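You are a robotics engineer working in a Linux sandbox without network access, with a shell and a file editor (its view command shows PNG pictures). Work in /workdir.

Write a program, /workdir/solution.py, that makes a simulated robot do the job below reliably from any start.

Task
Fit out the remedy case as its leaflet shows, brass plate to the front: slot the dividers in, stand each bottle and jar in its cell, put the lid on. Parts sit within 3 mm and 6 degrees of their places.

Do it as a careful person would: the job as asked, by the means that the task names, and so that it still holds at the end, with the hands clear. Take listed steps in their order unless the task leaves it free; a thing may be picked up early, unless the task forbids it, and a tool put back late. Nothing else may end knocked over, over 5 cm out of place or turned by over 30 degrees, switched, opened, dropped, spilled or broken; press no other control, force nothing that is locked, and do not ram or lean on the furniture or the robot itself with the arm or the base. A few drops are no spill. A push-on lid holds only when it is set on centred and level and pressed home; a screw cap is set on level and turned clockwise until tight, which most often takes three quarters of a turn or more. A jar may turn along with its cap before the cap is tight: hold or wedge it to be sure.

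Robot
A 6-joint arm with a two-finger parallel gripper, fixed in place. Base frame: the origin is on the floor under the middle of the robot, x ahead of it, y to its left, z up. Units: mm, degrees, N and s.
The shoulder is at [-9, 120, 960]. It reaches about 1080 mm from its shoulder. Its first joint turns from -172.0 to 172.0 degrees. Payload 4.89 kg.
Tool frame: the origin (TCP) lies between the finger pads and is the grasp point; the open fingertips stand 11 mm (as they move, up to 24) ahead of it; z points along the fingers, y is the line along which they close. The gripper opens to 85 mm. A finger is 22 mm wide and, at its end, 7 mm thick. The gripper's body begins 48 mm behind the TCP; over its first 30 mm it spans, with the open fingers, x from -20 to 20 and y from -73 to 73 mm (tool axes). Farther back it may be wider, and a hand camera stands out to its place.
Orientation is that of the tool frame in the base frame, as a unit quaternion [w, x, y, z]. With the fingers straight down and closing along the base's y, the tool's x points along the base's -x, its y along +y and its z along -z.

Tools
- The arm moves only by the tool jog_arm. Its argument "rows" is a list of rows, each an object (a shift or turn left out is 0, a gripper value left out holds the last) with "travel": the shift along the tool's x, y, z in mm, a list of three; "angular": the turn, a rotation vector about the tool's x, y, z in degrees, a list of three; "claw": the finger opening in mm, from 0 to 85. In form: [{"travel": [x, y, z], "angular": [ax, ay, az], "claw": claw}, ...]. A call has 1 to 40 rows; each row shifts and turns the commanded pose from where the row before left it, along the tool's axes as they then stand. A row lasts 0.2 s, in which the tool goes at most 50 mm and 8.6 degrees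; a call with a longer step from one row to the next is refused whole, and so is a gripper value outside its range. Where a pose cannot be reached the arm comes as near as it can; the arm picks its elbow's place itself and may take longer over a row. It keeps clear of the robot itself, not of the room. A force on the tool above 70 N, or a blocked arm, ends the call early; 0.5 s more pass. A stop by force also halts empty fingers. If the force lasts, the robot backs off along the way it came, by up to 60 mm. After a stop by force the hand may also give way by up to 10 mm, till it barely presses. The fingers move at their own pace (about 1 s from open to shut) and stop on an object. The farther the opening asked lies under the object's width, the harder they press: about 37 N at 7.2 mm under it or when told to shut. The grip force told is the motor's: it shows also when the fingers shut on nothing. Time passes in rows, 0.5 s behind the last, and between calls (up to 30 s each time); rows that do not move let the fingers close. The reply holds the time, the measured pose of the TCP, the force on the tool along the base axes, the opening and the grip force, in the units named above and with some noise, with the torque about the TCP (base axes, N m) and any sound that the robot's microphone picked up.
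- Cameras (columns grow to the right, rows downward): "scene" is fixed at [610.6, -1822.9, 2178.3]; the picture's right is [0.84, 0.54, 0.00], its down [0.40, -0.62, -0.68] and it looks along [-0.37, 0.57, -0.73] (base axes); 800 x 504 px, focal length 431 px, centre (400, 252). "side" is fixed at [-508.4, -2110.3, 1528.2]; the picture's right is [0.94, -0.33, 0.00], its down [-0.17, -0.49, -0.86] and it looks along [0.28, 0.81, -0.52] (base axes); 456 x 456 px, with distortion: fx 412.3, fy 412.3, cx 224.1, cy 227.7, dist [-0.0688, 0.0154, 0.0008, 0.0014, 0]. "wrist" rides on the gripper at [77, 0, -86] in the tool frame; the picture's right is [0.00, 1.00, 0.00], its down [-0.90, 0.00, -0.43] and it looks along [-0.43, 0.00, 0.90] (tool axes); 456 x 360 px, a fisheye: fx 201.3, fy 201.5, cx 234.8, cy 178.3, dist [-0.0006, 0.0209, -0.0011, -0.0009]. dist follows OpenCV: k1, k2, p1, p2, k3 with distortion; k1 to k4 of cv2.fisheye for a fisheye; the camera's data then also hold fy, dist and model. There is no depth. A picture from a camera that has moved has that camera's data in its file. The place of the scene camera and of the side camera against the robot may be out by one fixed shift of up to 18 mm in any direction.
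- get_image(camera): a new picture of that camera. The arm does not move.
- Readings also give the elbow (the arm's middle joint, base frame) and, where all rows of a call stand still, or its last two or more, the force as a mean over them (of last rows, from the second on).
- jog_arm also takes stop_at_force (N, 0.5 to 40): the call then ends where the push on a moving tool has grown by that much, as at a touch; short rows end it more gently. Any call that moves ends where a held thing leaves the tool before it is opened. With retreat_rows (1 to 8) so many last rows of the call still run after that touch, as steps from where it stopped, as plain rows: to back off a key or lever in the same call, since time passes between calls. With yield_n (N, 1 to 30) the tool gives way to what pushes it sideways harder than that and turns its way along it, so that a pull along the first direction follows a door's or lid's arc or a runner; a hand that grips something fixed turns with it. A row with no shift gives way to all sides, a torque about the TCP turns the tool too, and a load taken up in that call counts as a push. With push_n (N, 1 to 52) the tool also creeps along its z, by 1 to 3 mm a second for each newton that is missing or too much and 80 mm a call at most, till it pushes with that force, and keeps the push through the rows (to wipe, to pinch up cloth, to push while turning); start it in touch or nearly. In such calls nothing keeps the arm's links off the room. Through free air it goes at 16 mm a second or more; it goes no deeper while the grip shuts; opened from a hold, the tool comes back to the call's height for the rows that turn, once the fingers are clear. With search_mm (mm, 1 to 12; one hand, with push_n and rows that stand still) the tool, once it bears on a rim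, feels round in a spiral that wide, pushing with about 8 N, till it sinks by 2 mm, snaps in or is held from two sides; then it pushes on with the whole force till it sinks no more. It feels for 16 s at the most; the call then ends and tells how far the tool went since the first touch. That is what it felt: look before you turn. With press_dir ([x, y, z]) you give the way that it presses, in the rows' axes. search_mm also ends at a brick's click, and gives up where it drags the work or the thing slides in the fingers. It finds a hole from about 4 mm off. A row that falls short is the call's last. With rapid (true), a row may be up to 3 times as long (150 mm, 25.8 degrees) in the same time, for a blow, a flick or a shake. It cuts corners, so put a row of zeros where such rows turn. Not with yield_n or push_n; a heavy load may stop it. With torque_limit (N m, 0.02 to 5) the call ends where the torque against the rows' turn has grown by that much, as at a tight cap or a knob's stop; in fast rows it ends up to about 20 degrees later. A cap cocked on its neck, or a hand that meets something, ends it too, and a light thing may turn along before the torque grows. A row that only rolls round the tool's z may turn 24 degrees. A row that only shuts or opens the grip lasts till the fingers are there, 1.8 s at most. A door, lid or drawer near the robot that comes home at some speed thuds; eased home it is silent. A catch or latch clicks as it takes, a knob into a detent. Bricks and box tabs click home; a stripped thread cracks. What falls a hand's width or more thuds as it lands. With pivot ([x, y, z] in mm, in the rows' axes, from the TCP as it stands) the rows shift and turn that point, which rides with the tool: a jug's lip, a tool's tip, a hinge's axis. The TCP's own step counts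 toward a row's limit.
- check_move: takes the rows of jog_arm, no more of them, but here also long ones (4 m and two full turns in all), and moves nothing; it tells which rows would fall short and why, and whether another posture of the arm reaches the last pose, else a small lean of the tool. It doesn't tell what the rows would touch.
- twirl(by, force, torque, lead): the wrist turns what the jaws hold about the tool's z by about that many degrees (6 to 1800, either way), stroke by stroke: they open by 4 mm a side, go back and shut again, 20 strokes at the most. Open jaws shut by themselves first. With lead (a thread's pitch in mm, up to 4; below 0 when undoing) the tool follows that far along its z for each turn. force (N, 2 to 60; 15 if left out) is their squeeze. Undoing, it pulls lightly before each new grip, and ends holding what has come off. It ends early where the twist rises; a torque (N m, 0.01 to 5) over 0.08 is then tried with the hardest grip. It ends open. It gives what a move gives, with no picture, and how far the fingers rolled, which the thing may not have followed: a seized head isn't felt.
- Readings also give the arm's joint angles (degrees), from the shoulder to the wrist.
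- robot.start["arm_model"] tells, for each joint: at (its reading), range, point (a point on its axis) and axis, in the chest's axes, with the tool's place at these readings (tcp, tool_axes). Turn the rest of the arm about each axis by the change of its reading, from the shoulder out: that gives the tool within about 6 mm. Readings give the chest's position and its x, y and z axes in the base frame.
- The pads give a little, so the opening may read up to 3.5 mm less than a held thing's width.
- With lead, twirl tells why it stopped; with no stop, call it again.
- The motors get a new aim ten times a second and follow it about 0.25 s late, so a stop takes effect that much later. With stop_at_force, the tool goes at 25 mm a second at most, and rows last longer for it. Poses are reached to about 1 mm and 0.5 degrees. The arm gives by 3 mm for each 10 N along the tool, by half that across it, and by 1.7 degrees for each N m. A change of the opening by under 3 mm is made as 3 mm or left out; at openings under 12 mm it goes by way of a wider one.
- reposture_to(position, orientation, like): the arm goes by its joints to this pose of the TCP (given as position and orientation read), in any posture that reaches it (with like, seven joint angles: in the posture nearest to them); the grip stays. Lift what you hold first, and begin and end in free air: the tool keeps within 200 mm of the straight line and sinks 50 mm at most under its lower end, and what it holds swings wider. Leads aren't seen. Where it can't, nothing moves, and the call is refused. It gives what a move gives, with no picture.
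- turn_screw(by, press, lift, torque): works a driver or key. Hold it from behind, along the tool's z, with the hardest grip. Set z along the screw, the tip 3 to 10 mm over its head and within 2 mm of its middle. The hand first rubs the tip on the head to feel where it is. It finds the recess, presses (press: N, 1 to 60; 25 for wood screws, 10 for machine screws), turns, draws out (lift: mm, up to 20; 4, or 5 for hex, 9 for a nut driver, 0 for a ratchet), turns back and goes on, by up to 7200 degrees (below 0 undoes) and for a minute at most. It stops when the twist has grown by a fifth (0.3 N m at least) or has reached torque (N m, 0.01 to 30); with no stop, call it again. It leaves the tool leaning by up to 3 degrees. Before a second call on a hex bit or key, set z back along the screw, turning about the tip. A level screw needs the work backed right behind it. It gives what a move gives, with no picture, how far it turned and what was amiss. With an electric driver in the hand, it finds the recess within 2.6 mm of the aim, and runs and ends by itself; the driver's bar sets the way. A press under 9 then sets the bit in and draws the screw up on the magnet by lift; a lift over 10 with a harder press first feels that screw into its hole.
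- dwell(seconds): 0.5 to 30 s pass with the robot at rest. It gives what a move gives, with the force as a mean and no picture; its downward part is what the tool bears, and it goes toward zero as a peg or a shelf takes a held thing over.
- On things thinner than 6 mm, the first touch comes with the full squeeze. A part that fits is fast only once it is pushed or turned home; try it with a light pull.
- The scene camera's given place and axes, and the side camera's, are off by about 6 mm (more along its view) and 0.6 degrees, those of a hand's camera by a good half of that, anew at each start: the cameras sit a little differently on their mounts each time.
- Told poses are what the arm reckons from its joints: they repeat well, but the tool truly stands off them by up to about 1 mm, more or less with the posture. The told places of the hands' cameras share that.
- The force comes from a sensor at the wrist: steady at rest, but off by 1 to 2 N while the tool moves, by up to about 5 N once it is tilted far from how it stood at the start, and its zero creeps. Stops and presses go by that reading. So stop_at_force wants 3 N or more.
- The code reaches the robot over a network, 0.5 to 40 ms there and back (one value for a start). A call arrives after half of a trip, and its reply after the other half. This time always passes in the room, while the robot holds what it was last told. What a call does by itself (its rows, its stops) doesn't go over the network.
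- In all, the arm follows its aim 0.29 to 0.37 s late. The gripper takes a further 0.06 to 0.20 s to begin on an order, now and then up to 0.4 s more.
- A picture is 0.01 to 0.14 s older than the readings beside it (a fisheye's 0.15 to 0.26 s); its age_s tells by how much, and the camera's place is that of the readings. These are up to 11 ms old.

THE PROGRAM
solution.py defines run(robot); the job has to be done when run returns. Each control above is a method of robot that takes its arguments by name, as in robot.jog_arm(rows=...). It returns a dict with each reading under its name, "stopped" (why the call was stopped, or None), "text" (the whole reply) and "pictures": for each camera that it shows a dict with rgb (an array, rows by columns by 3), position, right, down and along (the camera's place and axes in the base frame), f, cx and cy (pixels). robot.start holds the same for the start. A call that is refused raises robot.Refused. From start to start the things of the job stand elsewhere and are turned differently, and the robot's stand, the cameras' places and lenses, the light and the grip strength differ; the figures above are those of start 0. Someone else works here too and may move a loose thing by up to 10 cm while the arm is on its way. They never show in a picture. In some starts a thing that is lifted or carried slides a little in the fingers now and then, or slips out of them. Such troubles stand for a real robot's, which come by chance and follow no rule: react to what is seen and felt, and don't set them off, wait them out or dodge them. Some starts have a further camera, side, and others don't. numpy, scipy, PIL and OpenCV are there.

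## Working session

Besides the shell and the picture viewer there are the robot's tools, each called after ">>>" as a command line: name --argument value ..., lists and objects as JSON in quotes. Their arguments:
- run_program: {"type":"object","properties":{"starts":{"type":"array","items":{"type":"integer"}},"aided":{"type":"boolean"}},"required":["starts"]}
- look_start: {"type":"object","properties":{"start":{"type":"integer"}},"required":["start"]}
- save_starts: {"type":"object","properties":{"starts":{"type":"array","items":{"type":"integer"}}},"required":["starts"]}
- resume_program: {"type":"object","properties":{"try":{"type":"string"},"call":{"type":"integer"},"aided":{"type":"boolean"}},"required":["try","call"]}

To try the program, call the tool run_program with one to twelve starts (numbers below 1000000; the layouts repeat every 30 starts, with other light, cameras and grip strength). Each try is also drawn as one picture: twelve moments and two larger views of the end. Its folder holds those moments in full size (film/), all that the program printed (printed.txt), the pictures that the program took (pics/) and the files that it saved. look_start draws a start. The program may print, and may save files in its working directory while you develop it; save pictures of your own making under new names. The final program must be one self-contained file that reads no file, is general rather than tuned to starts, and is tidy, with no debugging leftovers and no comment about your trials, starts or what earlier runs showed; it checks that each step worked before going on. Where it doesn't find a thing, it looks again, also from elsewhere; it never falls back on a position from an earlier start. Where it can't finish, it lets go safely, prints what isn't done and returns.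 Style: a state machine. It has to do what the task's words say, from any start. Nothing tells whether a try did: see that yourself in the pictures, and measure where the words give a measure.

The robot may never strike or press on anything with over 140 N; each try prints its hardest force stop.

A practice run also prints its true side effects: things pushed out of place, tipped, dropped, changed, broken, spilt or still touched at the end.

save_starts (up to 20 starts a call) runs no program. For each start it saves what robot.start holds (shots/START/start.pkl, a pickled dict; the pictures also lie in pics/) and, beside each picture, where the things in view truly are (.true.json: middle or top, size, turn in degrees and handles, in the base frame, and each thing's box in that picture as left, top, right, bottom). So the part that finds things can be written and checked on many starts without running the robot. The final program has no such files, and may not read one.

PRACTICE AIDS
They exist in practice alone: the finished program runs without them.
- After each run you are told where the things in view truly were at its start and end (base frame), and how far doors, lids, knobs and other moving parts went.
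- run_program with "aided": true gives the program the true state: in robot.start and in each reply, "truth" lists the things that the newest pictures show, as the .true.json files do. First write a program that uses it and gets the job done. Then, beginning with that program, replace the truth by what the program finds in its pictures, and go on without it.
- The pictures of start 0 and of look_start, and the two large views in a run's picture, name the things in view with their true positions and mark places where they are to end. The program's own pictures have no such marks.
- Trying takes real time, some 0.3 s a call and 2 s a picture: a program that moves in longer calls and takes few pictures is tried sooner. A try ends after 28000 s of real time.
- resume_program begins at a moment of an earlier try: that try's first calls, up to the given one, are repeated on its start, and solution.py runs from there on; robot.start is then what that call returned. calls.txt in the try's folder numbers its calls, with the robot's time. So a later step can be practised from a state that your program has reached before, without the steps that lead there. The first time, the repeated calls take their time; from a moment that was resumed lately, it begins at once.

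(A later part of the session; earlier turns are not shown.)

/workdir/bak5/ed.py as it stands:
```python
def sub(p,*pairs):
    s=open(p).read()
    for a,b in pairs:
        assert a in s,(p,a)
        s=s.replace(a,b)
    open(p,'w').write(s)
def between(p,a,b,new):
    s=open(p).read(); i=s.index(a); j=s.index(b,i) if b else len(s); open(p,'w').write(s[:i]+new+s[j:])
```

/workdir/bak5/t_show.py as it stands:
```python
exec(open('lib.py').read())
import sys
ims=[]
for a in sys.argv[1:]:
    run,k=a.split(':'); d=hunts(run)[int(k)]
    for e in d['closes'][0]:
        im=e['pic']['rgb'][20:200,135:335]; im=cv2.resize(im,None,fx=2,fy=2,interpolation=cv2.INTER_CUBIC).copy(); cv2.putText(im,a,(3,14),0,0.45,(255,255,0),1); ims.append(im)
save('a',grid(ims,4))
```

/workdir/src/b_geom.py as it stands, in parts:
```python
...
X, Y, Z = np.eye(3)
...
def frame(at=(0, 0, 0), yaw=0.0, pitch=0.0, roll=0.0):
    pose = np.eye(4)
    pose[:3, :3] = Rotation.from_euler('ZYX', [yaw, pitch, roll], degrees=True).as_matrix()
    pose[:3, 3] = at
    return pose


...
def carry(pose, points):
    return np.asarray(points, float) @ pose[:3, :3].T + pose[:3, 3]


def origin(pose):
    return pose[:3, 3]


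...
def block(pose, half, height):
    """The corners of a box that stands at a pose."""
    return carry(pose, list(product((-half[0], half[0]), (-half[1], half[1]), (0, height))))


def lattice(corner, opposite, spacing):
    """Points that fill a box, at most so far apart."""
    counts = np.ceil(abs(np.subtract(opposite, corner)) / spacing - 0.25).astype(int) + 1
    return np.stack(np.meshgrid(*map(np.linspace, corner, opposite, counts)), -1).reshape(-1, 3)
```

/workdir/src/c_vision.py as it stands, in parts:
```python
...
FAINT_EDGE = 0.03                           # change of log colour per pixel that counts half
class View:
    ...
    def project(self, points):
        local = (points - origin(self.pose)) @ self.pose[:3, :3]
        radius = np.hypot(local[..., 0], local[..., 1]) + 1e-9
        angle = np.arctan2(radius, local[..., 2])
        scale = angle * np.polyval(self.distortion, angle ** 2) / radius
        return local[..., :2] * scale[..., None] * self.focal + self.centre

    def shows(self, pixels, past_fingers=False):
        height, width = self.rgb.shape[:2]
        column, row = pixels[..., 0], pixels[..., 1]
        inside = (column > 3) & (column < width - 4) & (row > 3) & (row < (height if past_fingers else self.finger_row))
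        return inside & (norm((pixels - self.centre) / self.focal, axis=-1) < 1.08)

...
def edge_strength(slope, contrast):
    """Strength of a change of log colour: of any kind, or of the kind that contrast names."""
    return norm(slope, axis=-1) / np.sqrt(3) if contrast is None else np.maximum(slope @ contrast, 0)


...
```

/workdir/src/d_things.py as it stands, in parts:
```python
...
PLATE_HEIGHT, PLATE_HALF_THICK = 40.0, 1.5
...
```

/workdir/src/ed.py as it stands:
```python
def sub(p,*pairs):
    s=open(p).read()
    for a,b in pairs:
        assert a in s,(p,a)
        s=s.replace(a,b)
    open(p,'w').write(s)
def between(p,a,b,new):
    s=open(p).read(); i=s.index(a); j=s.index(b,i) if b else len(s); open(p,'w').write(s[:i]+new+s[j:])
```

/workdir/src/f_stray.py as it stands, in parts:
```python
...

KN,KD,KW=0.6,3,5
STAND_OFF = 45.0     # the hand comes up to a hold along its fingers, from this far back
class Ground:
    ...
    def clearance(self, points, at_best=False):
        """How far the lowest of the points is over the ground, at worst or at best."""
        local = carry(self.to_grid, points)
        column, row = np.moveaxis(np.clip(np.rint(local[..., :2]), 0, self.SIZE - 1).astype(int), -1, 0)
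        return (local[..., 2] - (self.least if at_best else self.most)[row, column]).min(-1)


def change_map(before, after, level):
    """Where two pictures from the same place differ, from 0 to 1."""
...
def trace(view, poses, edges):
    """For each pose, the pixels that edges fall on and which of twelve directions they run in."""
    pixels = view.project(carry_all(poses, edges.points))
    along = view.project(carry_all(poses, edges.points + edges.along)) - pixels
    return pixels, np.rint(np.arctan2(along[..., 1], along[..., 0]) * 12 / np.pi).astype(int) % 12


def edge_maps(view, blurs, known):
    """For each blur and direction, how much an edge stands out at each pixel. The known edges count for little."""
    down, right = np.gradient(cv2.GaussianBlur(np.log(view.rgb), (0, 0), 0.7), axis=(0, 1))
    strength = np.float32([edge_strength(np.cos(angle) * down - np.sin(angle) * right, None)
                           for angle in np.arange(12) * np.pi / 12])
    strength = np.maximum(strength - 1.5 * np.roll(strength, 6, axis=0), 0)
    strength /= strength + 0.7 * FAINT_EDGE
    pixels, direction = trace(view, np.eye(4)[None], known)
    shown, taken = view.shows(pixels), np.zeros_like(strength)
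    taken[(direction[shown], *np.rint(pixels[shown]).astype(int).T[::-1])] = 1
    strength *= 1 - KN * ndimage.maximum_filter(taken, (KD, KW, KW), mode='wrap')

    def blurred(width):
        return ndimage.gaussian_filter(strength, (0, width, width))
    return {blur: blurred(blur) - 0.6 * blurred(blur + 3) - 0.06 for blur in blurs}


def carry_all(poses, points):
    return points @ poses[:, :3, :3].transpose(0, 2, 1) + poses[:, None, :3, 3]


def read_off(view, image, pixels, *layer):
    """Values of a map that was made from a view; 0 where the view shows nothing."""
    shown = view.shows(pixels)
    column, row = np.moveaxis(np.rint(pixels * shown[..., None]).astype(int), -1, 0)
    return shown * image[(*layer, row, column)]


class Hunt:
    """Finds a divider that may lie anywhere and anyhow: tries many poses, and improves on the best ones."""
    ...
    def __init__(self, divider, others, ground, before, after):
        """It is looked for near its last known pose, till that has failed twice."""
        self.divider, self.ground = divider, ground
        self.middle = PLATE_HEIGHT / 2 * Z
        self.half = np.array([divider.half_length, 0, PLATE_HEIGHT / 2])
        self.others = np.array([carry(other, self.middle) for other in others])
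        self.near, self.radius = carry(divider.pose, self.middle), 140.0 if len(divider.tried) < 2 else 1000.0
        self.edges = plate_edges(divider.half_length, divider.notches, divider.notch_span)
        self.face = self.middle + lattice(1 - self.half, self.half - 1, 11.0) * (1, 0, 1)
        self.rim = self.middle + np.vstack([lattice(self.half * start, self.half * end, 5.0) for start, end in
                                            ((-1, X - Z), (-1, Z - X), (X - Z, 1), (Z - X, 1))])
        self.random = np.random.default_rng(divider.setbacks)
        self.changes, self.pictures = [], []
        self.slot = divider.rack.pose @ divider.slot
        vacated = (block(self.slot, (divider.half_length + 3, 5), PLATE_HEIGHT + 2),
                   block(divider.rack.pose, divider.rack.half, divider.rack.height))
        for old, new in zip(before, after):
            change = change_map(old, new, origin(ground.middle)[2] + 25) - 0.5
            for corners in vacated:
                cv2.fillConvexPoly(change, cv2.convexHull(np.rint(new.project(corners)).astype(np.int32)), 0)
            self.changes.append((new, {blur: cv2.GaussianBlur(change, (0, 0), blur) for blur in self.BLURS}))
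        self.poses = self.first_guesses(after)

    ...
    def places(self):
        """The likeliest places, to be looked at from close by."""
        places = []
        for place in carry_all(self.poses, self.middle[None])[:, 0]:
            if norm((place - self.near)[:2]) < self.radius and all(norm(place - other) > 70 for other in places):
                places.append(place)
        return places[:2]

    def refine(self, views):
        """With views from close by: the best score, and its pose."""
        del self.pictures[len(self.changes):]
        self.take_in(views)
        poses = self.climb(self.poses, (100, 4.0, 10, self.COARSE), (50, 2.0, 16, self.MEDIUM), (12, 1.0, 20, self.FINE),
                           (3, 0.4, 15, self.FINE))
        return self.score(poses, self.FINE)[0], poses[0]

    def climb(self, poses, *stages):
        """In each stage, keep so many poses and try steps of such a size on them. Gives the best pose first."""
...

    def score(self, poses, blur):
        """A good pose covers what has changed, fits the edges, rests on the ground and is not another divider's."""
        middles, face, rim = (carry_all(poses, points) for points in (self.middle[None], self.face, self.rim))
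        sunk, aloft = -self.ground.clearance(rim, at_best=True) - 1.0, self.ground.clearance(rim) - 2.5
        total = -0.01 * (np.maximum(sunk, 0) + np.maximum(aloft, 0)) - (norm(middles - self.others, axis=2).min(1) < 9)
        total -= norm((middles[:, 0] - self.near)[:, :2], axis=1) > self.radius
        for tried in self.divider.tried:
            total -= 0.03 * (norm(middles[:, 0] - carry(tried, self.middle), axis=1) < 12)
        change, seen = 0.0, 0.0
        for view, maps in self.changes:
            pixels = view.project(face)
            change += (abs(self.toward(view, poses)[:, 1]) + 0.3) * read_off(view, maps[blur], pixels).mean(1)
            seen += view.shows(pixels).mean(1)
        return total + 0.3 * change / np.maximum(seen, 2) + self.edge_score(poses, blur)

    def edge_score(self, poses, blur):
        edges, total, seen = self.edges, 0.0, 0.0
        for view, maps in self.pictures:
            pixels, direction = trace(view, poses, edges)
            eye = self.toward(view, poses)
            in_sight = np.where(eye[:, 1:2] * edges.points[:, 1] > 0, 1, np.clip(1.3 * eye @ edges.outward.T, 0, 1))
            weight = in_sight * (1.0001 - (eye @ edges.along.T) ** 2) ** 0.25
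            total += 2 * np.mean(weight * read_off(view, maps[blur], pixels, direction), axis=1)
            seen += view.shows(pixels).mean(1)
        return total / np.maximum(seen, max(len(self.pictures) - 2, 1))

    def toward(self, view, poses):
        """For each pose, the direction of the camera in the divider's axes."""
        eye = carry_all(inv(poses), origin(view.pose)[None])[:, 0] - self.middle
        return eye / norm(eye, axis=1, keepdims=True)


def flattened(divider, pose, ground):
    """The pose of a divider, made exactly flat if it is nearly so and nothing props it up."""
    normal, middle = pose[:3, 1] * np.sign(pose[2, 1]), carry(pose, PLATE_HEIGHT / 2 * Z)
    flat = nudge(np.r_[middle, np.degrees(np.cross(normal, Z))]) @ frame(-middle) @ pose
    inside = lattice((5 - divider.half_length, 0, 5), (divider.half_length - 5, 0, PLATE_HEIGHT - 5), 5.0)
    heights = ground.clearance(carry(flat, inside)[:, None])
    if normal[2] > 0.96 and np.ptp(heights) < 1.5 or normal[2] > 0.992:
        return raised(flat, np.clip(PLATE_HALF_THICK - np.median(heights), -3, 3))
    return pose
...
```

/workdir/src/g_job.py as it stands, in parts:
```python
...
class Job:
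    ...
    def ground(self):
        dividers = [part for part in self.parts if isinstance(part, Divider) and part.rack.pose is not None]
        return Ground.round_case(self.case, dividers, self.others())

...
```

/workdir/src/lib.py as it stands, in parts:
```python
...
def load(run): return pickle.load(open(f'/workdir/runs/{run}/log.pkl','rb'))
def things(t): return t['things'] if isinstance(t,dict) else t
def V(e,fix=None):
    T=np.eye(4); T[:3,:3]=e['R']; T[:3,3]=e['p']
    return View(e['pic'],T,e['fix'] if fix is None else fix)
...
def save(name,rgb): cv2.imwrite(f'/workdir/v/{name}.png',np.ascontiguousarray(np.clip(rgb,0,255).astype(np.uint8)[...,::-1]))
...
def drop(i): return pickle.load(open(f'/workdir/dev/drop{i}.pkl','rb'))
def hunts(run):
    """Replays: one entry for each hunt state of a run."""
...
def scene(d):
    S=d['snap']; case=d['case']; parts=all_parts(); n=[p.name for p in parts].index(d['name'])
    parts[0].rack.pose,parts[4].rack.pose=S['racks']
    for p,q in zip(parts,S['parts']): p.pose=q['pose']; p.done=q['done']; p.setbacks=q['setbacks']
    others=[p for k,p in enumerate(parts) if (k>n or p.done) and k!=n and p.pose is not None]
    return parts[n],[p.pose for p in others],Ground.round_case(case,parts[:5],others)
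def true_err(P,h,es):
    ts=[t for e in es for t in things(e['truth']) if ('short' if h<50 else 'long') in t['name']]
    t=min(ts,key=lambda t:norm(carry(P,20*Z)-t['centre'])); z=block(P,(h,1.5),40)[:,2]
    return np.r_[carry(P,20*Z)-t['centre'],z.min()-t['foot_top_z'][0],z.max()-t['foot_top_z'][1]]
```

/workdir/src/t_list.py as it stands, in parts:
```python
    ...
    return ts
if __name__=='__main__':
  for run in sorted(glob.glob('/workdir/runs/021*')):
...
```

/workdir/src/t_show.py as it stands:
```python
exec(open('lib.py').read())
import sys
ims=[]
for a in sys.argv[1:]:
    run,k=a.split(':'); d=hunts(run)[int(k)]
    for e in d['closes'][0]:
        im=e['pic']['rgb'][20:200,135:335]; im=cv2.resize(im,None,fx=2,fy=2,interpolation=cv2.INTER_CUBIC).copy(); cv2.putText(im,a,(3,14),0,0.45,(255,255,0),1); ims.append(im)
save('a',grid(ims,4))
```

```bash
cd /workdir/src; python - <<'E'
from ed import *
between('f_stray.py',"def edge_maps(","def carry_all",'''def edge_maps(view, blurs, known):
    """For each blur and direction, how much an edge stands out at each pixel. The known edges count for little."""
    down, right = np.gradient(cv2.GaussianBlur(np.log(view.rgb), (0, 0), 0.7), axis=(0, 1))
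    strength = np.float32([edge_strength(np.cos(angle) * down - np.sin(angle) * right, None)
                           for angle in np.arange(12) * np.pi / 12])
    strength = np.maximum(strength - 1.5 * np.roll(strength, 6, axis=0), 0)
    busy = strength.max(0) ** 2
    busy /= busy + (2 * FAINT_EDGE) ** 2
    strength /= strength + 0.7 * FAINT_EDGE
    pixels, direction = trace(view, np.eye(4)[None], known)
    shown, taken = view.shows(pixels), np.zeros_like(strength)
    taken[(direction[shown], *np.rint(pixels[shown]).astype(int).T[::-1])] = 1
    taken = ndimage.maximum_filter(taken, (KD, KW, KW), mode='wrap')

    def blurred(a, width):
        return ndimage.gaussian_filter(a, (0, width, width))
    return {blur: [blurred(a, blur) - 0.6 * blurred(a, blur + 3) for a in (strength, strength * taken)] + [cv2.GaussianBlur(busy, (0, 0), 2.0)] for blur in blurs}


''')
between('f_stray.py',"        vacated = (block","        self.poses = self.first",'''        vacated = block(self.slot, (divider.half_length + 3, 5), PLATE_HEIGHT + 2)
        shade = block(divider.rack.pose, divider.rack.half, divider.rack.height)
        self.inside = self.middle + lattice(6 - self.half, self.half - 6, 7.0) * (1, 0, 1)
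        self.inside = self.inside[[min(abs(p[0] - x) for x in divider.notches) > 7 for p in self.inside]]
        self.inside = np.unique(self.inside, axis=0)
        e = self.edges
        kind = np.where(abs(e.outward[:, 2]) > 0.5, e.outward[:, 2] > 0, np.where(abs(e.points[:, 0]) > divider.half_length - 1, 2 + (e.points[:, 0] > 0), 4))
        self.kinds = np.eye(5)[kind]
        for old, new in zip(before, after):
            change = change_map(old, new, origin(ground.middle)[2] + 25) - 0.5
            cv2.fillConvexPoly(change, cv2.convexHull(np.rint(new.project(vacated)).astype(np.int32)), 0)
            zone = np.zeros_like(change)
            cv2.fillConvexPoly(zone, cv2.convexHull(np.rint(new.project(shade)).astype(np.int32)), 1)
            self.changes.append((new, {blur: cv2.GaussianBlur(change, (0, 0), blur) for blur in self.BLURS} | {0: zone}))
''')
between('f_stray.py',"    def score(self","    def toward",'''    def score(self, poses, blur):
        middles = carry_all(poses, self.middle[None])
        total = self.features(poses, blur) @ W - (norm(middles - self.others, axis=2).min(1) < 9)
        total -= norm((middles[:, 0] - self.near)[:, :2], axis=1) > self.radius
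        for tried in self.divider.tried:
            total -= 0.03 * (norm(middles[:, 0] - carry(tried, self.middle), axis=1) < 12)
        return total

    def features(self, poses, blur):
        middles, face, rim, inside = (carry_all(poses, points) for points in (self.middle[None], self.face, self.rim, self.inside))
        F = np.zeros((len(poses), len(W)))
        F[:, 0], F[:, 1] = np.maximum([-self.ground.clearance(rim, at_best=True) - 1.0, self.ground.clearance(rim) - 2.5], 0) / 10
        seen = 0.0
        for view, maps in self.changes:
            pixels = view.project(face)
            w, c, z = abs(self.toward(view, poses)[:, 1]) + 0.3, read_off(view, maps[blur], pixels), read_off(view, maps[0], pixels)
            F[:, 2:5] += w[:, None] * np.c_[c.mean(1), (z * np.maximum(c, 0)).mean(1), (z * np.minimum(c, 0)).mean(1)]
            seen += view.shows(pixels).mean(1)
        F[:, 2:5] /= np.maximum(seen, 2)[:, None]
        local = carry(inv(self.slot), middles[:, 0]) - self.middle
        F[:, 5] = (norm(local / (10, 4, 8), axis=1) < 1) * (abs(poses[:, :3, 1] @ self.slot[:3, 1]) > 0.97) / 10
        if not self.pictures:
            return F
        edges, sides, sight, seen = self.edges, 0.0, 0.0, 0.0
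        for view, maps in self.pictures:
            pixels, direction = trace(view, poses, edges)
            eye = self.toward(view, poses)
            in_sight = np.where(eye[:, 1:2] * edges.points[:, 1] > 0, 1, np.clip(1.3 * eye @ edges.outward.T, 0, 1))
            weight = in_sight * (1.0001 - (eye @ edges.along.T) ** 2) ** 0.25 * view.shows(pixels) * 2 / len(edges.points)
            sides += (weight * read_off(view, maps[blur][0], pixels, direction)) @ self.kinds
            sight += weight @ self.kinds
            F[:, 6] += np.sum(weight * read_off(view, maps[blur][1], pixels, direction), axis=1)
            F[:, 7] += abs(eye[:, 1]) ** 2 * read_off(view, maps[blur][2], view.project(inside)).mean(1)
            F[:, 8] += abs(eye[:, 1]) / 10 * view.shows(pixels).mean(1)
            seen += view.shows(pixels).mean(1)
        F[:, 9:13] = np.c_[sides[:, :2].sum(1), sides[:, 2:4].sum(1), sides[:, 4], sight.sum(1) / 10]
        F[:, 6:13] /= np.maximum(seen, max(len(self.pictures) - 2, 1))[:, None]
        each = np.sort(sides / (sight + 0.02), axis=1)
        F[:, 13:15] = each[:, :2] / 3
        return F

''')
sub('f_stray.py',("KN,KD,KW=0.6,3,5","KD,KW=3,5\nNAMES='sunk aloft change rack+ rack- slot known busy facing long ends notch sight min1 min2'.split()\nW=np.array([-.1,-.1,.3,-.15,-.15,.3,-.2,0,0,1,1,1,-.6,0,0])"))
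E
cat > t_mine.py <<'E'
import sys
exec(open('lib.py').read())
cv2.setNumThreads(1)
def cases():
    ids=list(range(37))
    for run in sorted(glob.glob('/workdir/runs/019*')): run=run.split('/')[-1]; ids+=[(run,k) for k in range(len(hunts(run)))]
    for r,ks in {100:[0,1,2,3,4,5,6,7,9,10,11,12,13,17],102:[0,1,2],105:range(7),106:[0,1,2,3,4],94:range(11),99:range(7)}.items(): ids+=[(f'021_start{r}',k) for k in ks]
    ids+=eval(open('more_cases.txt').read())
    return ids
def key(i): return f'/workdir/dev/pool_{i if isinstance(i,int) else i[0]+"_"+str(i[1])}.pkl'
def setup(i):
    if isinstance(i,int): d=drop(i); d['closes']=[d['close']]
    else: d=hunts(i[0])[i[1]]
    part,others,G=scene(d); part.tried=[frame()]*2
    return d,part,others,G
def truth(d,part,others):
    k='short' if part.half_length<50 else 'long'
    ts=[t for e in d['after']+sum(d['closes'],[]) for t in things(e['truth']) if k in t['name']]
    ts=[t for t in ts if all(norm(carry(o,20*Z)-t['centre'])>5 or t['tilt']>12 for o in others)]
    return ts[-1] if ts else None
def errs(P,h,t):
    z=carry_all(P,block(np.eye(4),(h,1.5),40))[...,2]
    return abs(np.c_[carry_all(P,20*Z[None])[:,0]-t['centre'],z.min(1)-t['foot_top_z'][0],z.max(1)-t['foot_top_z'][1]]).max(1)
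def distinct(P,n,h):
    C=np.sort(carry_all(P,block(np.eye(4),(h,0),40)),axis=1).reshape(len(P),-1); keep=[]
    for k in range(len(P)):
        if all(abs(C[k]-C[j]).max()>6 for j in keep): keep.append(k)
    return P[keep[:n]]
def one(i):
    d,part,others,G=setup(i); h=part.half_length; t=truth(d,part,others)
    if t is None: return str(i)+' no truth'
    part.setbacks=SEED
    H=Hunt(part,others,G,[V(e) for e in d['record']],[V(e) for e in d['after']])
    miss=min(norm(p-t['centre']) for p in H.places())
    c=min(d['closes'],key=lambda c:sum(norm(V(e).project(np.array(t['centre']))-(230,90)) for e in c))
    q,P=H.refine([V(e) for e in c]); e=errs(flattened(part,P,G)[None],h,t)[0]
    cand=distinct(H.climb(H.poses,(100,4.0,8,H.COARSE),(100,2.0,4,H.MEDIUM)),25,h)
    cand=H.climb(cand,(25,2.0,10,H.MEDIUM),(25,1.0,20,H.FINE))
    old=pickle.load(open(key(i),'rb'))['P'] if os.path.exists(key(i)) else np.zeros((0,4,4))
    S=np.tile(np.eye(4),(60000,1,1)); S[:,:3,:3]=Rotation.random(len(S),random_state=SEED).as_matrix(); S[:6000,:3,:3]=Rotation.from_euler('ZYX',np.c_[H.random.uniform(0,360,6000),90*H.random.integers(0,4,(6000,2))],degrees=True).as_matrix()
    S[:,:3,3]=t['centre']; S=S@frame(-20*Z); S=np.vstack([S[errs(S,h,t)<1.5][:3000],old[errs(old,h,t)<3]])
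    S=H.climb(S,(30,1.0,5,H.MEDIUM),(8,0.7,20,H.FINE),(8,0.4,10,H.FINE))
    A=np.vstack([old,P[None],cand,S]); E=np.minimum(errs(A,h,t),errs(np.array([flattened(part,p,G) for p in A]),h,t))
    ok=norm(carry_all(A,20*Z[None])-H.others,axis=2).min(1)>=9; A,E=A[ok],E[ok]
    pickle.dump(dict(P=A,E=E,F=H.features(A,H.FINE),id=i),open(key(i),'wb')); s=H.score(A,H.FINE)
    return '%s e%.0f q%.2f t%.2f%s'%(str(i).replace('_start','_').replace("'",''),e,q,s[E<3.5].max() if (E<3.5).any() else -1,' far%.0f'%miss if miss>60 else '') if e>3.5 or miss>60 else None
if __name__=='__main__':
    from multiprocessing import Pool
    SEED=int(sys.argv[1])
    if os.path.exists('W.npy') and 'W' in sys.argv: W=np.load('W.npy')
    ids=cases(); r=[x for x in Pool(2).map(one,ids,1) if x]; print(len(r),'of',len(ids),' | '.join(r))
E
echo "[]" > more_cases.txt
cat > t_learn.py <<'E'
import sys
exec(open('lib.py').read())
from scipy.optimize import minimize
from scipy.special import logsumexp
D=[pickle.load(open(f,'rb')) for f in sorted(glob.glob('/workdir/dev/pool_*.pkl'))]; D=[d for d in D if (d['E']<3.5).any()]
off=[NAMES.index(a[1:]) for a in sys.argv[1:] if a[0]=='-']; M=np.ones(len(W)); M[off]=0
def margins(w): return np.array([(d['F'][d['E']<3.5]@w).max()-logsumexp(200*(d['F'][d['E']>6]@w))/200 if (d['E']>6).any() else 1 for d in D])
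W0=np.array([-.1,-.1,.3,0,0,0,0,0,0,1,1,1,-.6,0,0]+[0]*(len(W)-15))
def nrm(w): w=w*M; return w/np.mean(w[9:12])
def loss(w): w=nrm(w); return np.logaddexp(0,(0.03-margins(w))/0.015).sum()+2*np.sum((w-W0)**2)
w=nrm(minimize(loss,W0).x); m=margins(w); print(' '.join('%s %.2f'%x for x in zip(NAMES,w)),'loss %.1f'%loss(w),'wrong',(m<0).sum(),'of',len(D),'old wrong',(margins(W0)<0).sum())
print([(str(D[k]['id'])[-14:],round(float(m[k]),3)) for k in np.argsort(m)[:8]])
if 'save' in sys.argv: np.save('W.npy',w)
E
export OMP_NUM_THREADS=1; time python t_mine.py 0; python t_learn.py save
```

```text
Still running in the background as job /tmp/bash_jobs.1000/de9c0621d011 (pid 4193).
```

```bash
cat /tmp/bash_jobs.1000/de9c0621d011/std{out,err} | tail -20
```

```text
35 of 104 1 e197 q0.55 t0.17 | 2 e83 q0.47 t0.16 far62 | 3 e7 q0.24 t0.23 | 5 e212 q0.35 t0.17 | 6 e117 q0.44 t0.15 far97 | 7 e121 q0.24 t0.19 far123 | 11 e252 q0.24 t0.14 far262 | 14 e238 q0.58 t0.17 | 15 e78 q0.27 t0.19 far82 | 17 e4 q0.29 t0.28 | 19 e230 q0.59 t0.18 far69 | 20 e104 q0.25 t0.22 far106 | 25 e47 q0.57 t0.31 | 26 e4 q0.30 t0.29 | 27 e41 q0.24 t0.20 | 28 e82 q0.26 t0.20 far83 | 31 e38 q0.29 t0.29 | 32 e80 q0.32 t0.24 far82 | 34 e5 q0.27 t0.27 | 35 e196 q0.60 t0.28 | (019_100, 2) e8 q0.16 t0.16 | (019_103, 2) e4 q0.41 t0.41 | (021_100, 5) e20 q0.17 t0.21 | (021_100, 6) e20 q0.15 t0.22 | (021_106, 1) e47 q0.21 t0.24 | (021_106, 2) e48 q0.21 t0.25 | (021_106, 3) e49 q0.21 t0.26 | (021_106, 4) e48 q0.20 t0.25 | (021_94, 7) e26 q0.21 t0.17 | (021_94, 8) e26 q0.20 t0.15 | (021_94, 9) e26 q0.22 t0.19 | (021_99, 3) e49 q0.18 t0.26 | (021_99, 4) e53 q0.19 t0.28 | (021_99, 5) e48 q0.22 t0.26 | (021_99, 6) e53 q0.18 t0.25
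sunk -0.07 aloft -0.10 change -0.59 rack+ 0.42 rack- -0.10 slot 0.50 known -0.64 busy -0.03 facing 0.46 long 1.23 ends 1.05 notch 0.72 sight -0.71 min1 1.59 min2 0.55 loss 38.4 wrong 5 of 104 old wrong 24
[('14', -0.047), ('17', -0.014), ("_start100', 4)", -0.006), ("_start94', 10)", -0.003), ('3', -0.001), ("_start100', 2)", 0.007), ("1_start99', 4)", 0.01), ('21', 0.017)]

real	14m13.793s
user	27m32.565s
sys	0m26.810s
```

```bash
cd /workdir/src; python - <<'E'
from ed import *
between('t_mine.py',"def truth(","def errs",'''def truth(d,part,others):
    k='short' if part.half_length<50 else 'long'; slot=carry(part.rack.pose@part.slot,20*Z)
    ts=[t for e in d['after']+sum(d['closes'],[]) for t in things(e['truth']) if k in t['name']]
    old=[t for e in d['record'] for t in things(e['truth']) if 'divider' in t['name'] and norm(slot-t['centre'])>6]
    ts=[t for t in ts if all(norm(carry(o,20*Z)-t['centre'])>5 or t['tilt']>12 for o in others) and all(norm(np.subtract(o['centre'],t['centre']))>4 for o in old)]
    others+=[frame(np.array(t['centre'])-20*Z) for t in old]
    return ts[-1] if ts else None
''')
sub('t_mine.py',("; part.tried=[frame()]*2","; part.tried=[]"))
E
rm /workdir/dev/pool_*; export OMP_NUM_THREADS=1; time python t_mine.py 0; python t_learn.py save
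```

```text
Still running in the background as job /tmp/bash_jobs.1000/24a5cac4e586 (pid 4331).
```

```bash
cat /tmp/bash_jobs.1000/24a5cac4e586/std{out,err} | tail -20
```

```text
37 of 104 1 e235 q0.18 t-0.45 far237 | 2 e10 q0.32 t-0.53 | 3 e7 q0.24 t0.23 | 5 e266 q0.20 t-0.65 far268 | 6 e211 q0.23 t-0.56 far214 | 7 e5 q0.24 t0.21 | 10 e228 q0.26 t-0.43 far236 | 14 e293 q0.24 t-0.42 far301 | 16 e307 q0.23 t-0.58 far301 | 17 e4 q0.29 t0.28 | 19 e311 q0.24 t-0.41 far314 | 21 e36 q0.23 t-0.59 | 24 e258 q0.25 t-0.50 far261 | 25 e235 q0.20 t-0.43 far195 | 26 e4 q0.30 t0.30 | 29 e284 q0.24 t-0.55 far240 | 32 e4 q0.32 t0.29 | 33 e284 q0.25 t-0.57 far290 | 34 e5 q0.27 t0.27 | 35 e232 q0.19 t-0.41 far212 | (019_100, 2) e8 q0.16 t0.16 | (019_101, 7) e269 q0.22 t-0.59 far281 | (019_102, 2) e244 q0.16 t-0.64 far278 | (019_103, 2) e249 q0.26 t-0.59 far222 | (021_100, 5) e20 q0.17 t0.21 | (021_100, 6) e20 q0.15 t0.22 | (021_106, 1) e47 q0.21 t0.24 | (021_106, 2) e48 q0.21 t0.25 | (021_106, 3) e49 q0.21 t0.26 | (021_106, 4) e48 q0.20 t0.25 | (021_94, 7) e26 q0.21 t0.17 | (021_94, 8) e26 q0.20 t0.15 | (021_94, 9) e26 q0.22 t0.19 | (021_99, 3) e49 q0.18 t0.26 | (021_99, 4) e53 q0.19 t0.28 | (021_99, 5) e48 q0.22 t0.26 | (021_99, 6) e53 q0.18 t0.25
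sunk 0.22 aloft -0.10 change 0.68 rack+ 0.24 rack- -0.21 slot 0.12 known -0.49 busy -0.03 facing 0.25 long 1.05 ends 0.99 notch 0.96 sight -0.58 min1 0.76 min2 0.74 loss 18.4 wrong 1 of 104 old wrong 8
[('17', -0.018), ("1_start99', 4)", 0.001), ('26', 0.003), ('31', 0.018), ("_start100', 2)", 0.021), ('3', 0.022), ("1_start94', 9)", 0.033), ("_start100', 4)", 0.033)]

real	14m37.067s
user	28m18.372s
sys	0m25.800s
```

```bash
cd /workdir/src; python - <<'E'
from ed import *
sub('t_mine.py',("    part.setbacks=SEED\n","    part.setbacks=SEED\n    if norm((carry(part.pose,20*Z)-t['centre'])[:2])>110: part.pose=frame(np.array(t['centre'])+(0,50,0))\n"))
sub('t_learn.py',("def nrm(w): w=w*M; return w/np.mean(w[9:12])","def nrm(w): w=w*M; w=w/np.mean(w[9:12]); w[:2]=-.1; return w"))
E
export OMP_NUM_THREADS=1; python t_learn.py; python t_learn.py -busy -rack+ -rack- save;  python t_learn.py -busy -rack+ -rack- -known;  python t_learn.py -busy -rack+ -rack- -facing -slot; (time python t_mine.py 1 W; python t_learn.py) > /tmp/mine.txt 2>&1 &
```

```text
sunk -0.10 aloft -0.10 change 0.62 rack+ 0.19 rack- -0.25 slot 0.11 known -0.50 busy -0.07 facing 0.31 long 1.08 ends 0.95 notch 0.97 sight -0.58 min1 0.83 min2 0.74 loss 18.8 wrong 1 of 104 old wrong 8
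[('17', -0.019), ("1_start99', 4)", 0.001), ('26', 0.003), ('31', 0.018), ("_start100', 2)", 0.018), ('3', 0.025), ("1_start94', 9)", 0.029), ('7', 0.032)]
sunk -0.10 aloft -0.10 change 0.64 rack+ 0.00 rack- 0.00 slot 0.07 known -0.46 busy 0.00 facing 0.36 long 1.08 ends 0.92 notch 1.00 sight -0.59 min1 0.83 min2 0.81 loss 19.7 wrong 2 of 104 old wrong 8
[('17', -0.02), ("1_start99', 4)", -0.002), ('26', 0.002), ("_start100', 2)", 0.017), ('31', 0.019), ("1_start94', 8)", 0.024), ("1_start94', 9)", 0.024), ('3', 0.028)]
sunk -0.10 aloft -0.10 change 0.88 rack+ 0.00 rack- 0.00 slot 0.00 known 0.00 busy 0.00 facing 0.05 long 0.86 ends 1.20 notch 0.94 sight -0.68 min1 1.01 min2 0.98 loss 25.6 wrong 3 of 104 old wrong 8
[('17', -0.035), ("_start100', 5)", -0.019), ("1_start99', 4)", -0.009), ('26', 0.004), ("1_start94', 7)", 0.011), ("1_start94', 8)", 0.014), ('31', 0.022), ("_start100', 2)", 0.025)]
sunk -0.10 aloft -0.10 change 0.75 rack+ 0.00 rack- 0.00 slot 0.00 known -0.37 busy 0.00 facing 0.00 long 1.00 ends 1.09 notch 0.91 sight -0.55 min1 0.66 min2 0.85 loss 20.4 wrong 3 of 104 old wrong 8
[('17', -0.023), ("1_start99', 4)", -0.003), ('26', -0.001), ("_start100', 2)", 0.018), ('31', 0.019), ("_start100', 4)", 0.022), ("1_start94', 9)", 0.022), ("1_start94', 8)", 0.024)]
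```

```bash
cd /workdir/src; grep -n -E "^(fetch|drag|hunt|put_down|regrip|start_over|give)|plan|touch|  ! (tr|Tr|Mi)|found" ../runs/021_start105/dev.txt | sed 's/  */ /g' | cut -c1-130 | sed -n 2,52p; python - <<'E'
import pickle
s=pickle.load(open('/workdir/shots/0/start.pkl','rb')); print(s['arm_model']); print(s['joint angles'])
E
```

```text
11:start_over short divider 1 t 92.6
12:hunt short divider 1 t 94.2
14: found [ 10. -51. 50.] normal 90 up 90 true [-0.2 -0.4 0.7] tilt 90
15:fetch short divider 1 t 113.8
16: plan w 3.2 20.0 at [ 8. 0. 12.] cost 1.0 lean 45 45 twist 46 83 to [-100. -0. 20.] up -1.0
18:put_down short divider 1 t 132.5
19: touch 4.0 short of aim [ 0.1 0.4 12.2] F [-0.2 0.1 -1.5]
23:hunt short divider 1 t 156.1
25: found [-100. 1. 19.] normal 90 up 180 true [-0.5 0.3 -0.7] tilt 180
26:fetch short divider 1 t 175.4
27: plan w 81.0 85.0 at [ 0. 5. 27.] cost 4.0 lean 45 45 twist 48 123 to [-100. -0. 8.] up 0.0
29:put_down short divider 1 t 197.9
30: touch 4.0 short of aim [-0.6 -1.4 12.3] F [-1.8 0.4 -1.1]
34:hunt short divider 1 t 224.7
36: found [-103. 0. 1.] normal 0 up 90 true [0.1 0.4 0.5] tilt 90
37:fetch short divider 1 t 243.6
38: plan w 40.0 52.0 at [-10. -2. 20.] cost 0.2 lean 0 0 twist 28 60 to [-100. -40. 8.] up 0.0
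39: touch 4.0 short of aim [-0.2 0.2 6.4] F [0.3 0. 0.9]
41:put_down short divider 1 t 266.3
42: touch 4.0 short of aim [ 1.2 -0.6 5.7] F [0.1 0.3 1.4]
46:hunt short divider 1 t 288.4
48: found [-99. -41. 1.] normal 0 up 90 true [-0.5 -0.4 -1. ] tilt 90
49:fetch short divider 1 t 308.2
50: plan w 81.0 85.0 at [ 0. 3. 11.] cost 3.9 lean 30 60 twist 42 126 to [-100. -0. 20.] up 1.0
51: touch 4.0 short of aim [-2.4 -2.3 5.9] F [-0.1 -0.1 0.8]
53:put_down short divider 1 t 330.9
54: touch 4.0 short of aim [ 0.3 0.3 12.8] F [-2.3 0.1 -2.4]
55: ! Trouble t 349.1 in put_down from pick [-54. 17.3 2.1] out of reach, approached as far as the arm can
56: ! trouble out of reach, approached as far as the arm can
57:start_over short divider 1 t 349.1
58:hunt short divider 1 t 352.1
60: found [-100. 0. 19.] normal 90 up 0 true [ 0.2 -0.3 0.9] tilt 0
61:fetch short divider 1 t 372.4
62: plan w 3.2 20.0 at [ 0. 0. 16.] cost 0.0 lean 0 0 twist 27 13 to [100. -0. 20.] up 1.0
64:regrip short divider 1 t 386.9
65: touch 4.0 short of aim [-0.1 0.7 11. ] F [-0.5 -0.7 1.7]
68: touch 5.0 short of aim [ 0.2 -0.9 12.1] F [-0.5 0.3 1.1]
81: ! trouble harness
82:start_over short divider 2 t 456.6
83:hunt short divider 2 t 458.2
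85: found [ 31. 240. 14.] normal 0 up 90 true [0.4 1.4 1. ] tilt 90
86:fetch short divider 2 t 477.3
87: plan w 81.0 85.0 at [-0. -2. 20.] cost 2.0 lean 0 0 twist 119 14 to [-100. -40. 8.] up 0.0
88: touch 4.0 short of aim [-0.2 -0.3 6.9] F [ 0.1 -0.3 1. ]
90:put_down short divider 2 t 501.9
91: touch 4.0 short of aim [0.1 0. 4.6] F [ 0.4 -0.1 1.7]
95:hunt short divider 2 t 525.0
97: found [-101. -40. 2.] normal 0 up 90 true [ 0.8 0.4 -1. ] tilt 90
98:fetch short divider 2 t 544.6
99: plan w 81.0 85.0 at [ 0. 3. 11.] cost 3.9 lean 30 60 twist 33 126 to [-100. 0. 20.] up 1.0
100: touch 4.0 short of aim [-2.8 -0.4 5.9] F [-1.2 -0.3 1.2]
{'at': [29.89, -2.52, 0.0, 104.89, 102.36, 89.99, 29.86], 'range': [[-170.0, 170.0], [-95.0, 112.0], [0.0, 0.0], [2.0, 164.0], [-66.0, 273.0], [-170.0, 170.0], [-175.0, 175.0]], 'point': [[60.0, 0.0, 0.0], [-8.8, 119.6, 0.0], [-8.8, 119.6, 0.0], [40.3, -3.2, 424.6], [372.3, 187.6, 340.6], [309.0, 297.7, 340.6], [395.7, 347.5, 240.6]], 'axis': [[0.0, 0.0, 1.0], [-0.4983, 0.867, 0.0], [0.0, 0.0, 0.0], [-0.4983, 0.867, 0.0], [0.4983, -0.867, 0.0], [-0.867, -0.4983, 0.0001], [-0.0002, 0.0002, -1.0]], 'slides': [False, False, False, False, False, False, False], 'tcp': [395.6, 347.5, 98.6], 'tool_axes': [[-1.0, -0.0006, 0.0002], [-0.0006, 1.0, 0.0002], [-0.0002, 0.0002, -1.0]]}
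[29.9, -2.5, 0.0, 104.9, 102.4, 90.0, 29.9]
```

```bash
cd /workdir/src; cat t_f3.py; grep -n -E "^(fetch|drag|hunt|put_down|regrip|start_over|give)|plan|touch|  ! (tr|Tr|Mi)|found" ../runs/021_start102/dev.txt | sed 's/  */ /g' | cut -c1-130 | sed -n 3,16p; python t_show.py 021_start102:0 021_start100:11
```

```text
import sys
exec(open('lib.py').read())
def scene(d):
    S=d['snap']; case=d['case']; parts=all_parts(); n=[p.name for p in parts].index(d['name'])
    parts[0].rack.pose,parts[4].rack.pose=S['racks']
    for p,q in zip(parts,S['parts']): p.pose=q['pose']; p.done=q['done']
    others=[p for k,p in enumerate(parts) if (k>n or p.done) and k!=n and p.pose is not None]
    return parts[n],[p.pose for p in others],Ground.round_case(case,parts[:5],others)
F=pickle.load(open('/workdir/dev/found.pkl','rb'))
class A:
    def route(self,*w): return twist(w[2])<150
for i in [int(a) for a in sys.argv[1:]] or range(37):
    d=drop(i); part,others,G=scene(d); part.pose=flattened(F[i]); t0=time.time(); c=d['case']
    for k,st in enumerate(part.stances()):
        r=plan_move(A(),G,part,all_holds(part.half_length),[c@s for s in st])
        if r: break
    else: k='drag'; r=plan_drag(A(),G,part)
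    print(i,d['name'][:5],np.rint(carry(inv(c)@part.pose,20*Z)),'normal',np.rint(np.degrees(np.arccos(abs(part.pose[2,1])))),end=' ')
    if r:
        pose,hold,s=r; print('kind',k,'w',hold.width,hold.opening,'at',np.rint(carry(hold.tool,tip(hold.opening)*Z)),'cost %.1f lean %.0f %.0f twist %.0f %.0f'%(hold.cost,lean(pose@hold.tool),lean(s@hold.tool),twist(pose@hold.tool),twist(s@hold.tool)),np.rint(carry(inv(c)@s,20*Z)),np.rint(norm(difference(pose,s)[3:])),end='')
    print(' %.1fs'%(time.time()-t0))
12:hunt short divider 1 t 91.3
14: found [-0. -4. 11.] normal 0 up 90 true [-0.2 0.1 0.2] tilt 90
15:fetch short divider 1 t 111.5
17:drag short divider 1 t 111.5
18: plan w 0.0 0.0 at [ 0. 2. 20.] cost 0.0 lean 0 0 twist 12 22 to [-0. -4. 11.] up 0.0
19: touch 4.0 short of aim [-0.2 0.1 12.1] F [-0.6 0.2 1. ]
23:hunt short divider 1 t 134.8
25: found [-1. -4. 12.] normal 0 up 90 true [ 0.3 -0.1 0.2] tilt 90
26:fetch short divider 1 t 154.9
28:drag short divider 1 t 154.9
29: plan w 0.0 0.0 at [ 0. -2. 20.] cost 0.0 lean 0 0 twist 11 21 to [-1. -4. 12.] up -0.0
30: touch 4.0 short of aim [-0.1 -0.3 11.9] F [ 0.1 -0.2 0.2]
34:hunt short divider 1 t 179.5
36: found [-0. -4. 12.] normal 0 up 90 true [-0.2 0.1 0. ] tilt 90
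```

View /workdir/v/a.png

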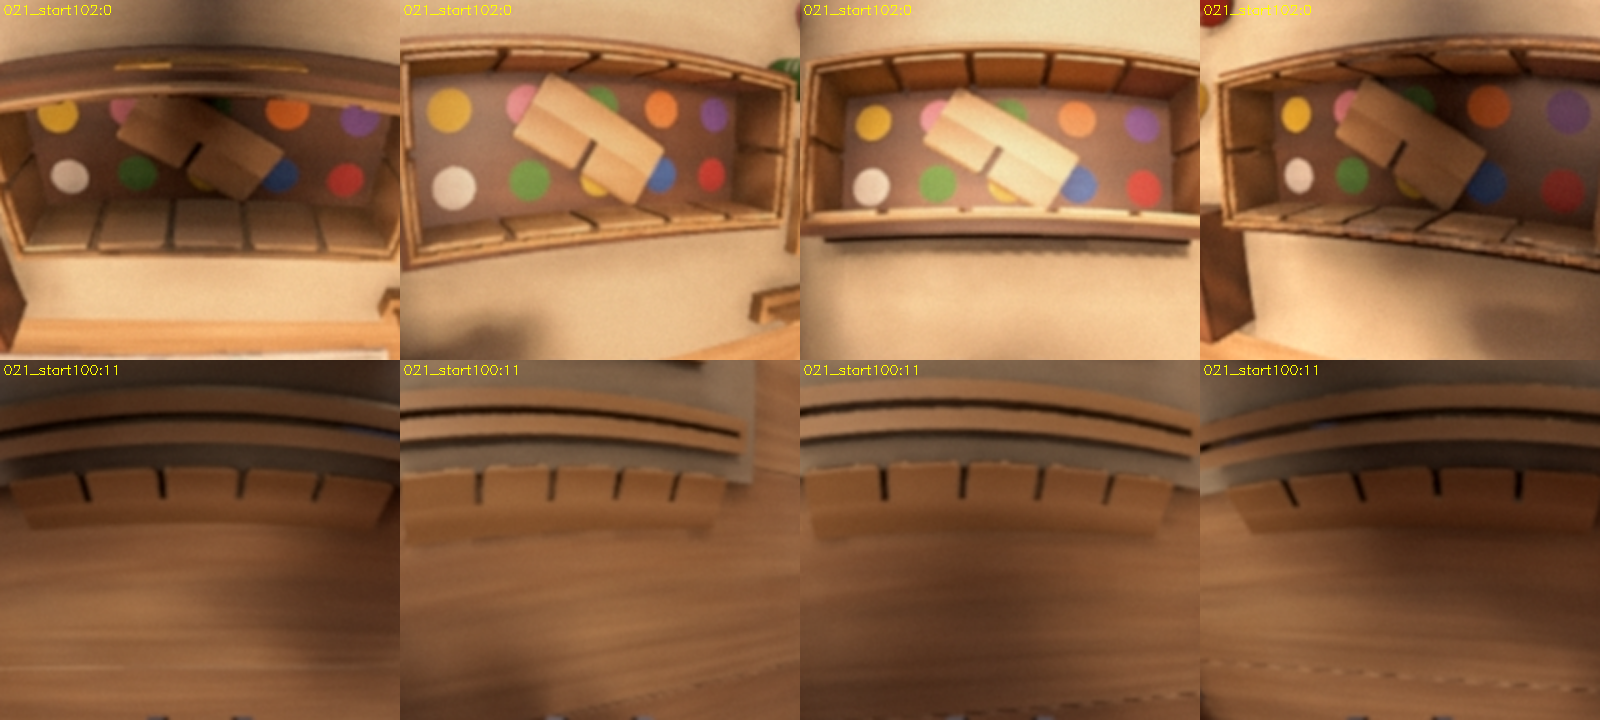

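```bash
sleep 575; cat /tmp/mine.txt
```

```text
(no output)
```

```bash
for i in $(seq 57); do grep -q wrong /tmp/mine.txt && break; sleep 10; done; cat /tmp/mine.txt
```

```text
18 of 104 7 e5 q0.32 t0.34 | 17 e4 q0.36 t0.34 | 26 e5 q0.39 t0.37 | (021_100, 0) e5 q0.60 t0.60 | (021_100, 6) e12 q0.31 t0.35 | (021_100, 10) e4 q0.53 t0.53 | (021_106, 1) e53 q0.29 t0.43 | (021_106, 2) e50 q0.27 t0.45 | (021_106, 3) e32 q0.27 t0.44 | (021_106, 4) e50 q0.27 t0.45 | (021_94, 5) e19 q0.41 t0.69 | (021_94, 7) e9 q0.27 t0.29 | (021_94, 8) e9 q0.27 t0.27 | (021_94, 9) e8 q0.30 t0.30 | (021_99, 3) e47 q0.26 t0.44 | (021_99, 4) e48 q0.26 t0.44 | (021_99, 5) e49 q0.27 t0.43 | (021_99, 6) e47 q0.26 t0.41

real	14m59.107s
user	28m54.918s
sys	0m25.977s
sunk -0.10 aloft -0.10 change 0.47 rack+ -0.05 rack- -0.38 slot 0.06 known -0.44 busy -0.08 facing 0.32 long 1.13 ends 1.13 notch 0.74 sight -0.60 min1 0.92 min2 1.08 loss 26.2 wrong 1 of 104 old wrong 8
[('17', -0.016), ("1_start99', 4)", 0.001), ('26', 0.005), ("_start100', 4)", 0.007), ("_start100', 0)", 0.008), ("_start100', 2)", 0.013), ('31', 0.017), ('12', 0.02)]
```

```bash
cd /workdir/src; export OMP_NUM_THREADS=1; python t_learn.py -busy -slot -rack+;python t_learn.py -busy -slot -rack+ -rack-; python t_learn.py -busy -slot -rack+ -rack- -facing; python t_learn.py -busy -slot -rack+ -rack- -known
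```

```text
sunk -0.10 aloft -0.10 change 0.43 rack+ 0.00 rack- -0.31 slot 0.00 known -0.43 busy 0.00 facing 0.24 long 1.12 ends 1.14 notch 0.74 sight -0.60 min1 0.94 min2 1.11 loss 26.3 wrong 2 of 104 old wrong 8
[('17', -0.016), ('26', -0.001), ("1_start99', 4)", 0.001), ("_start100', 4)", 0.007), ("_start100', 0)", 0.008), ("_start100', 2)", 0.015), ('31', 0.017), ('12', 0.02)]
sunk -0.10 aloft -0.10 change 0.32 rack+ 0.00 rack- 0.00 slot 0.00 known -0.41 busy 0.00 facing 0.31 long 1.12 ends 1.13 notch 0.75 sight -0.61 min1 1.00 min2 1.11 loss 26.8 wrong 3 of 104 old wrong 8
[('17', -0.018), ("1_start99', 4)", -0.003), ('26', -0.001), ("_start100', 0)", 0.009), ("_start100', 4)", 0.012), ("_start100', 2)", 0.014), ("1_start94', 8)", 0.018), ('31', 0.018)]
sunk -0.10 aloft -0.10 change 0.39 rack+ 0.00 rack- 0.00 slot 0.00 known -0.35 busy 0.00 facing 0.00 long 1.08 ends 1.08 notch 0.83 sight -0.53 min1 0.64 min2 1.30 loss 27.8 wrong 2 of 104 old wrong 8
[('17', -0.019), ("1_start99', 4)", -0.0), ('26', 0.004), ("_start100', 0)", 0.008), ("_start100', 2)", 0.011), ("_start100', 4)", 0.012), ("1_start94', 8)", 0.012), ('31', 0.014)]
sunk -0.10 aloft -0.10 change 0.63 rack+ 0.00 rack- 0.00 slot 0.00 known 0.00 busy 0.00 facing 0.18 long 0.91 ends 1.14 notch 0.95 sight -0.67 min1 1.35 min2 1.10 loss 30.8 wrong 2 of 104 old wrong 8
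[('17', -0.039), ("1_start99', 4)", -0.007), ('26', 0.004), ("_start100', 0)", 0.005), ("_start100', 5)", 0.011), ("1_start94', 7)", 0.017), ("_start103', 2)", 0.018), ('31', 0.02)]
```

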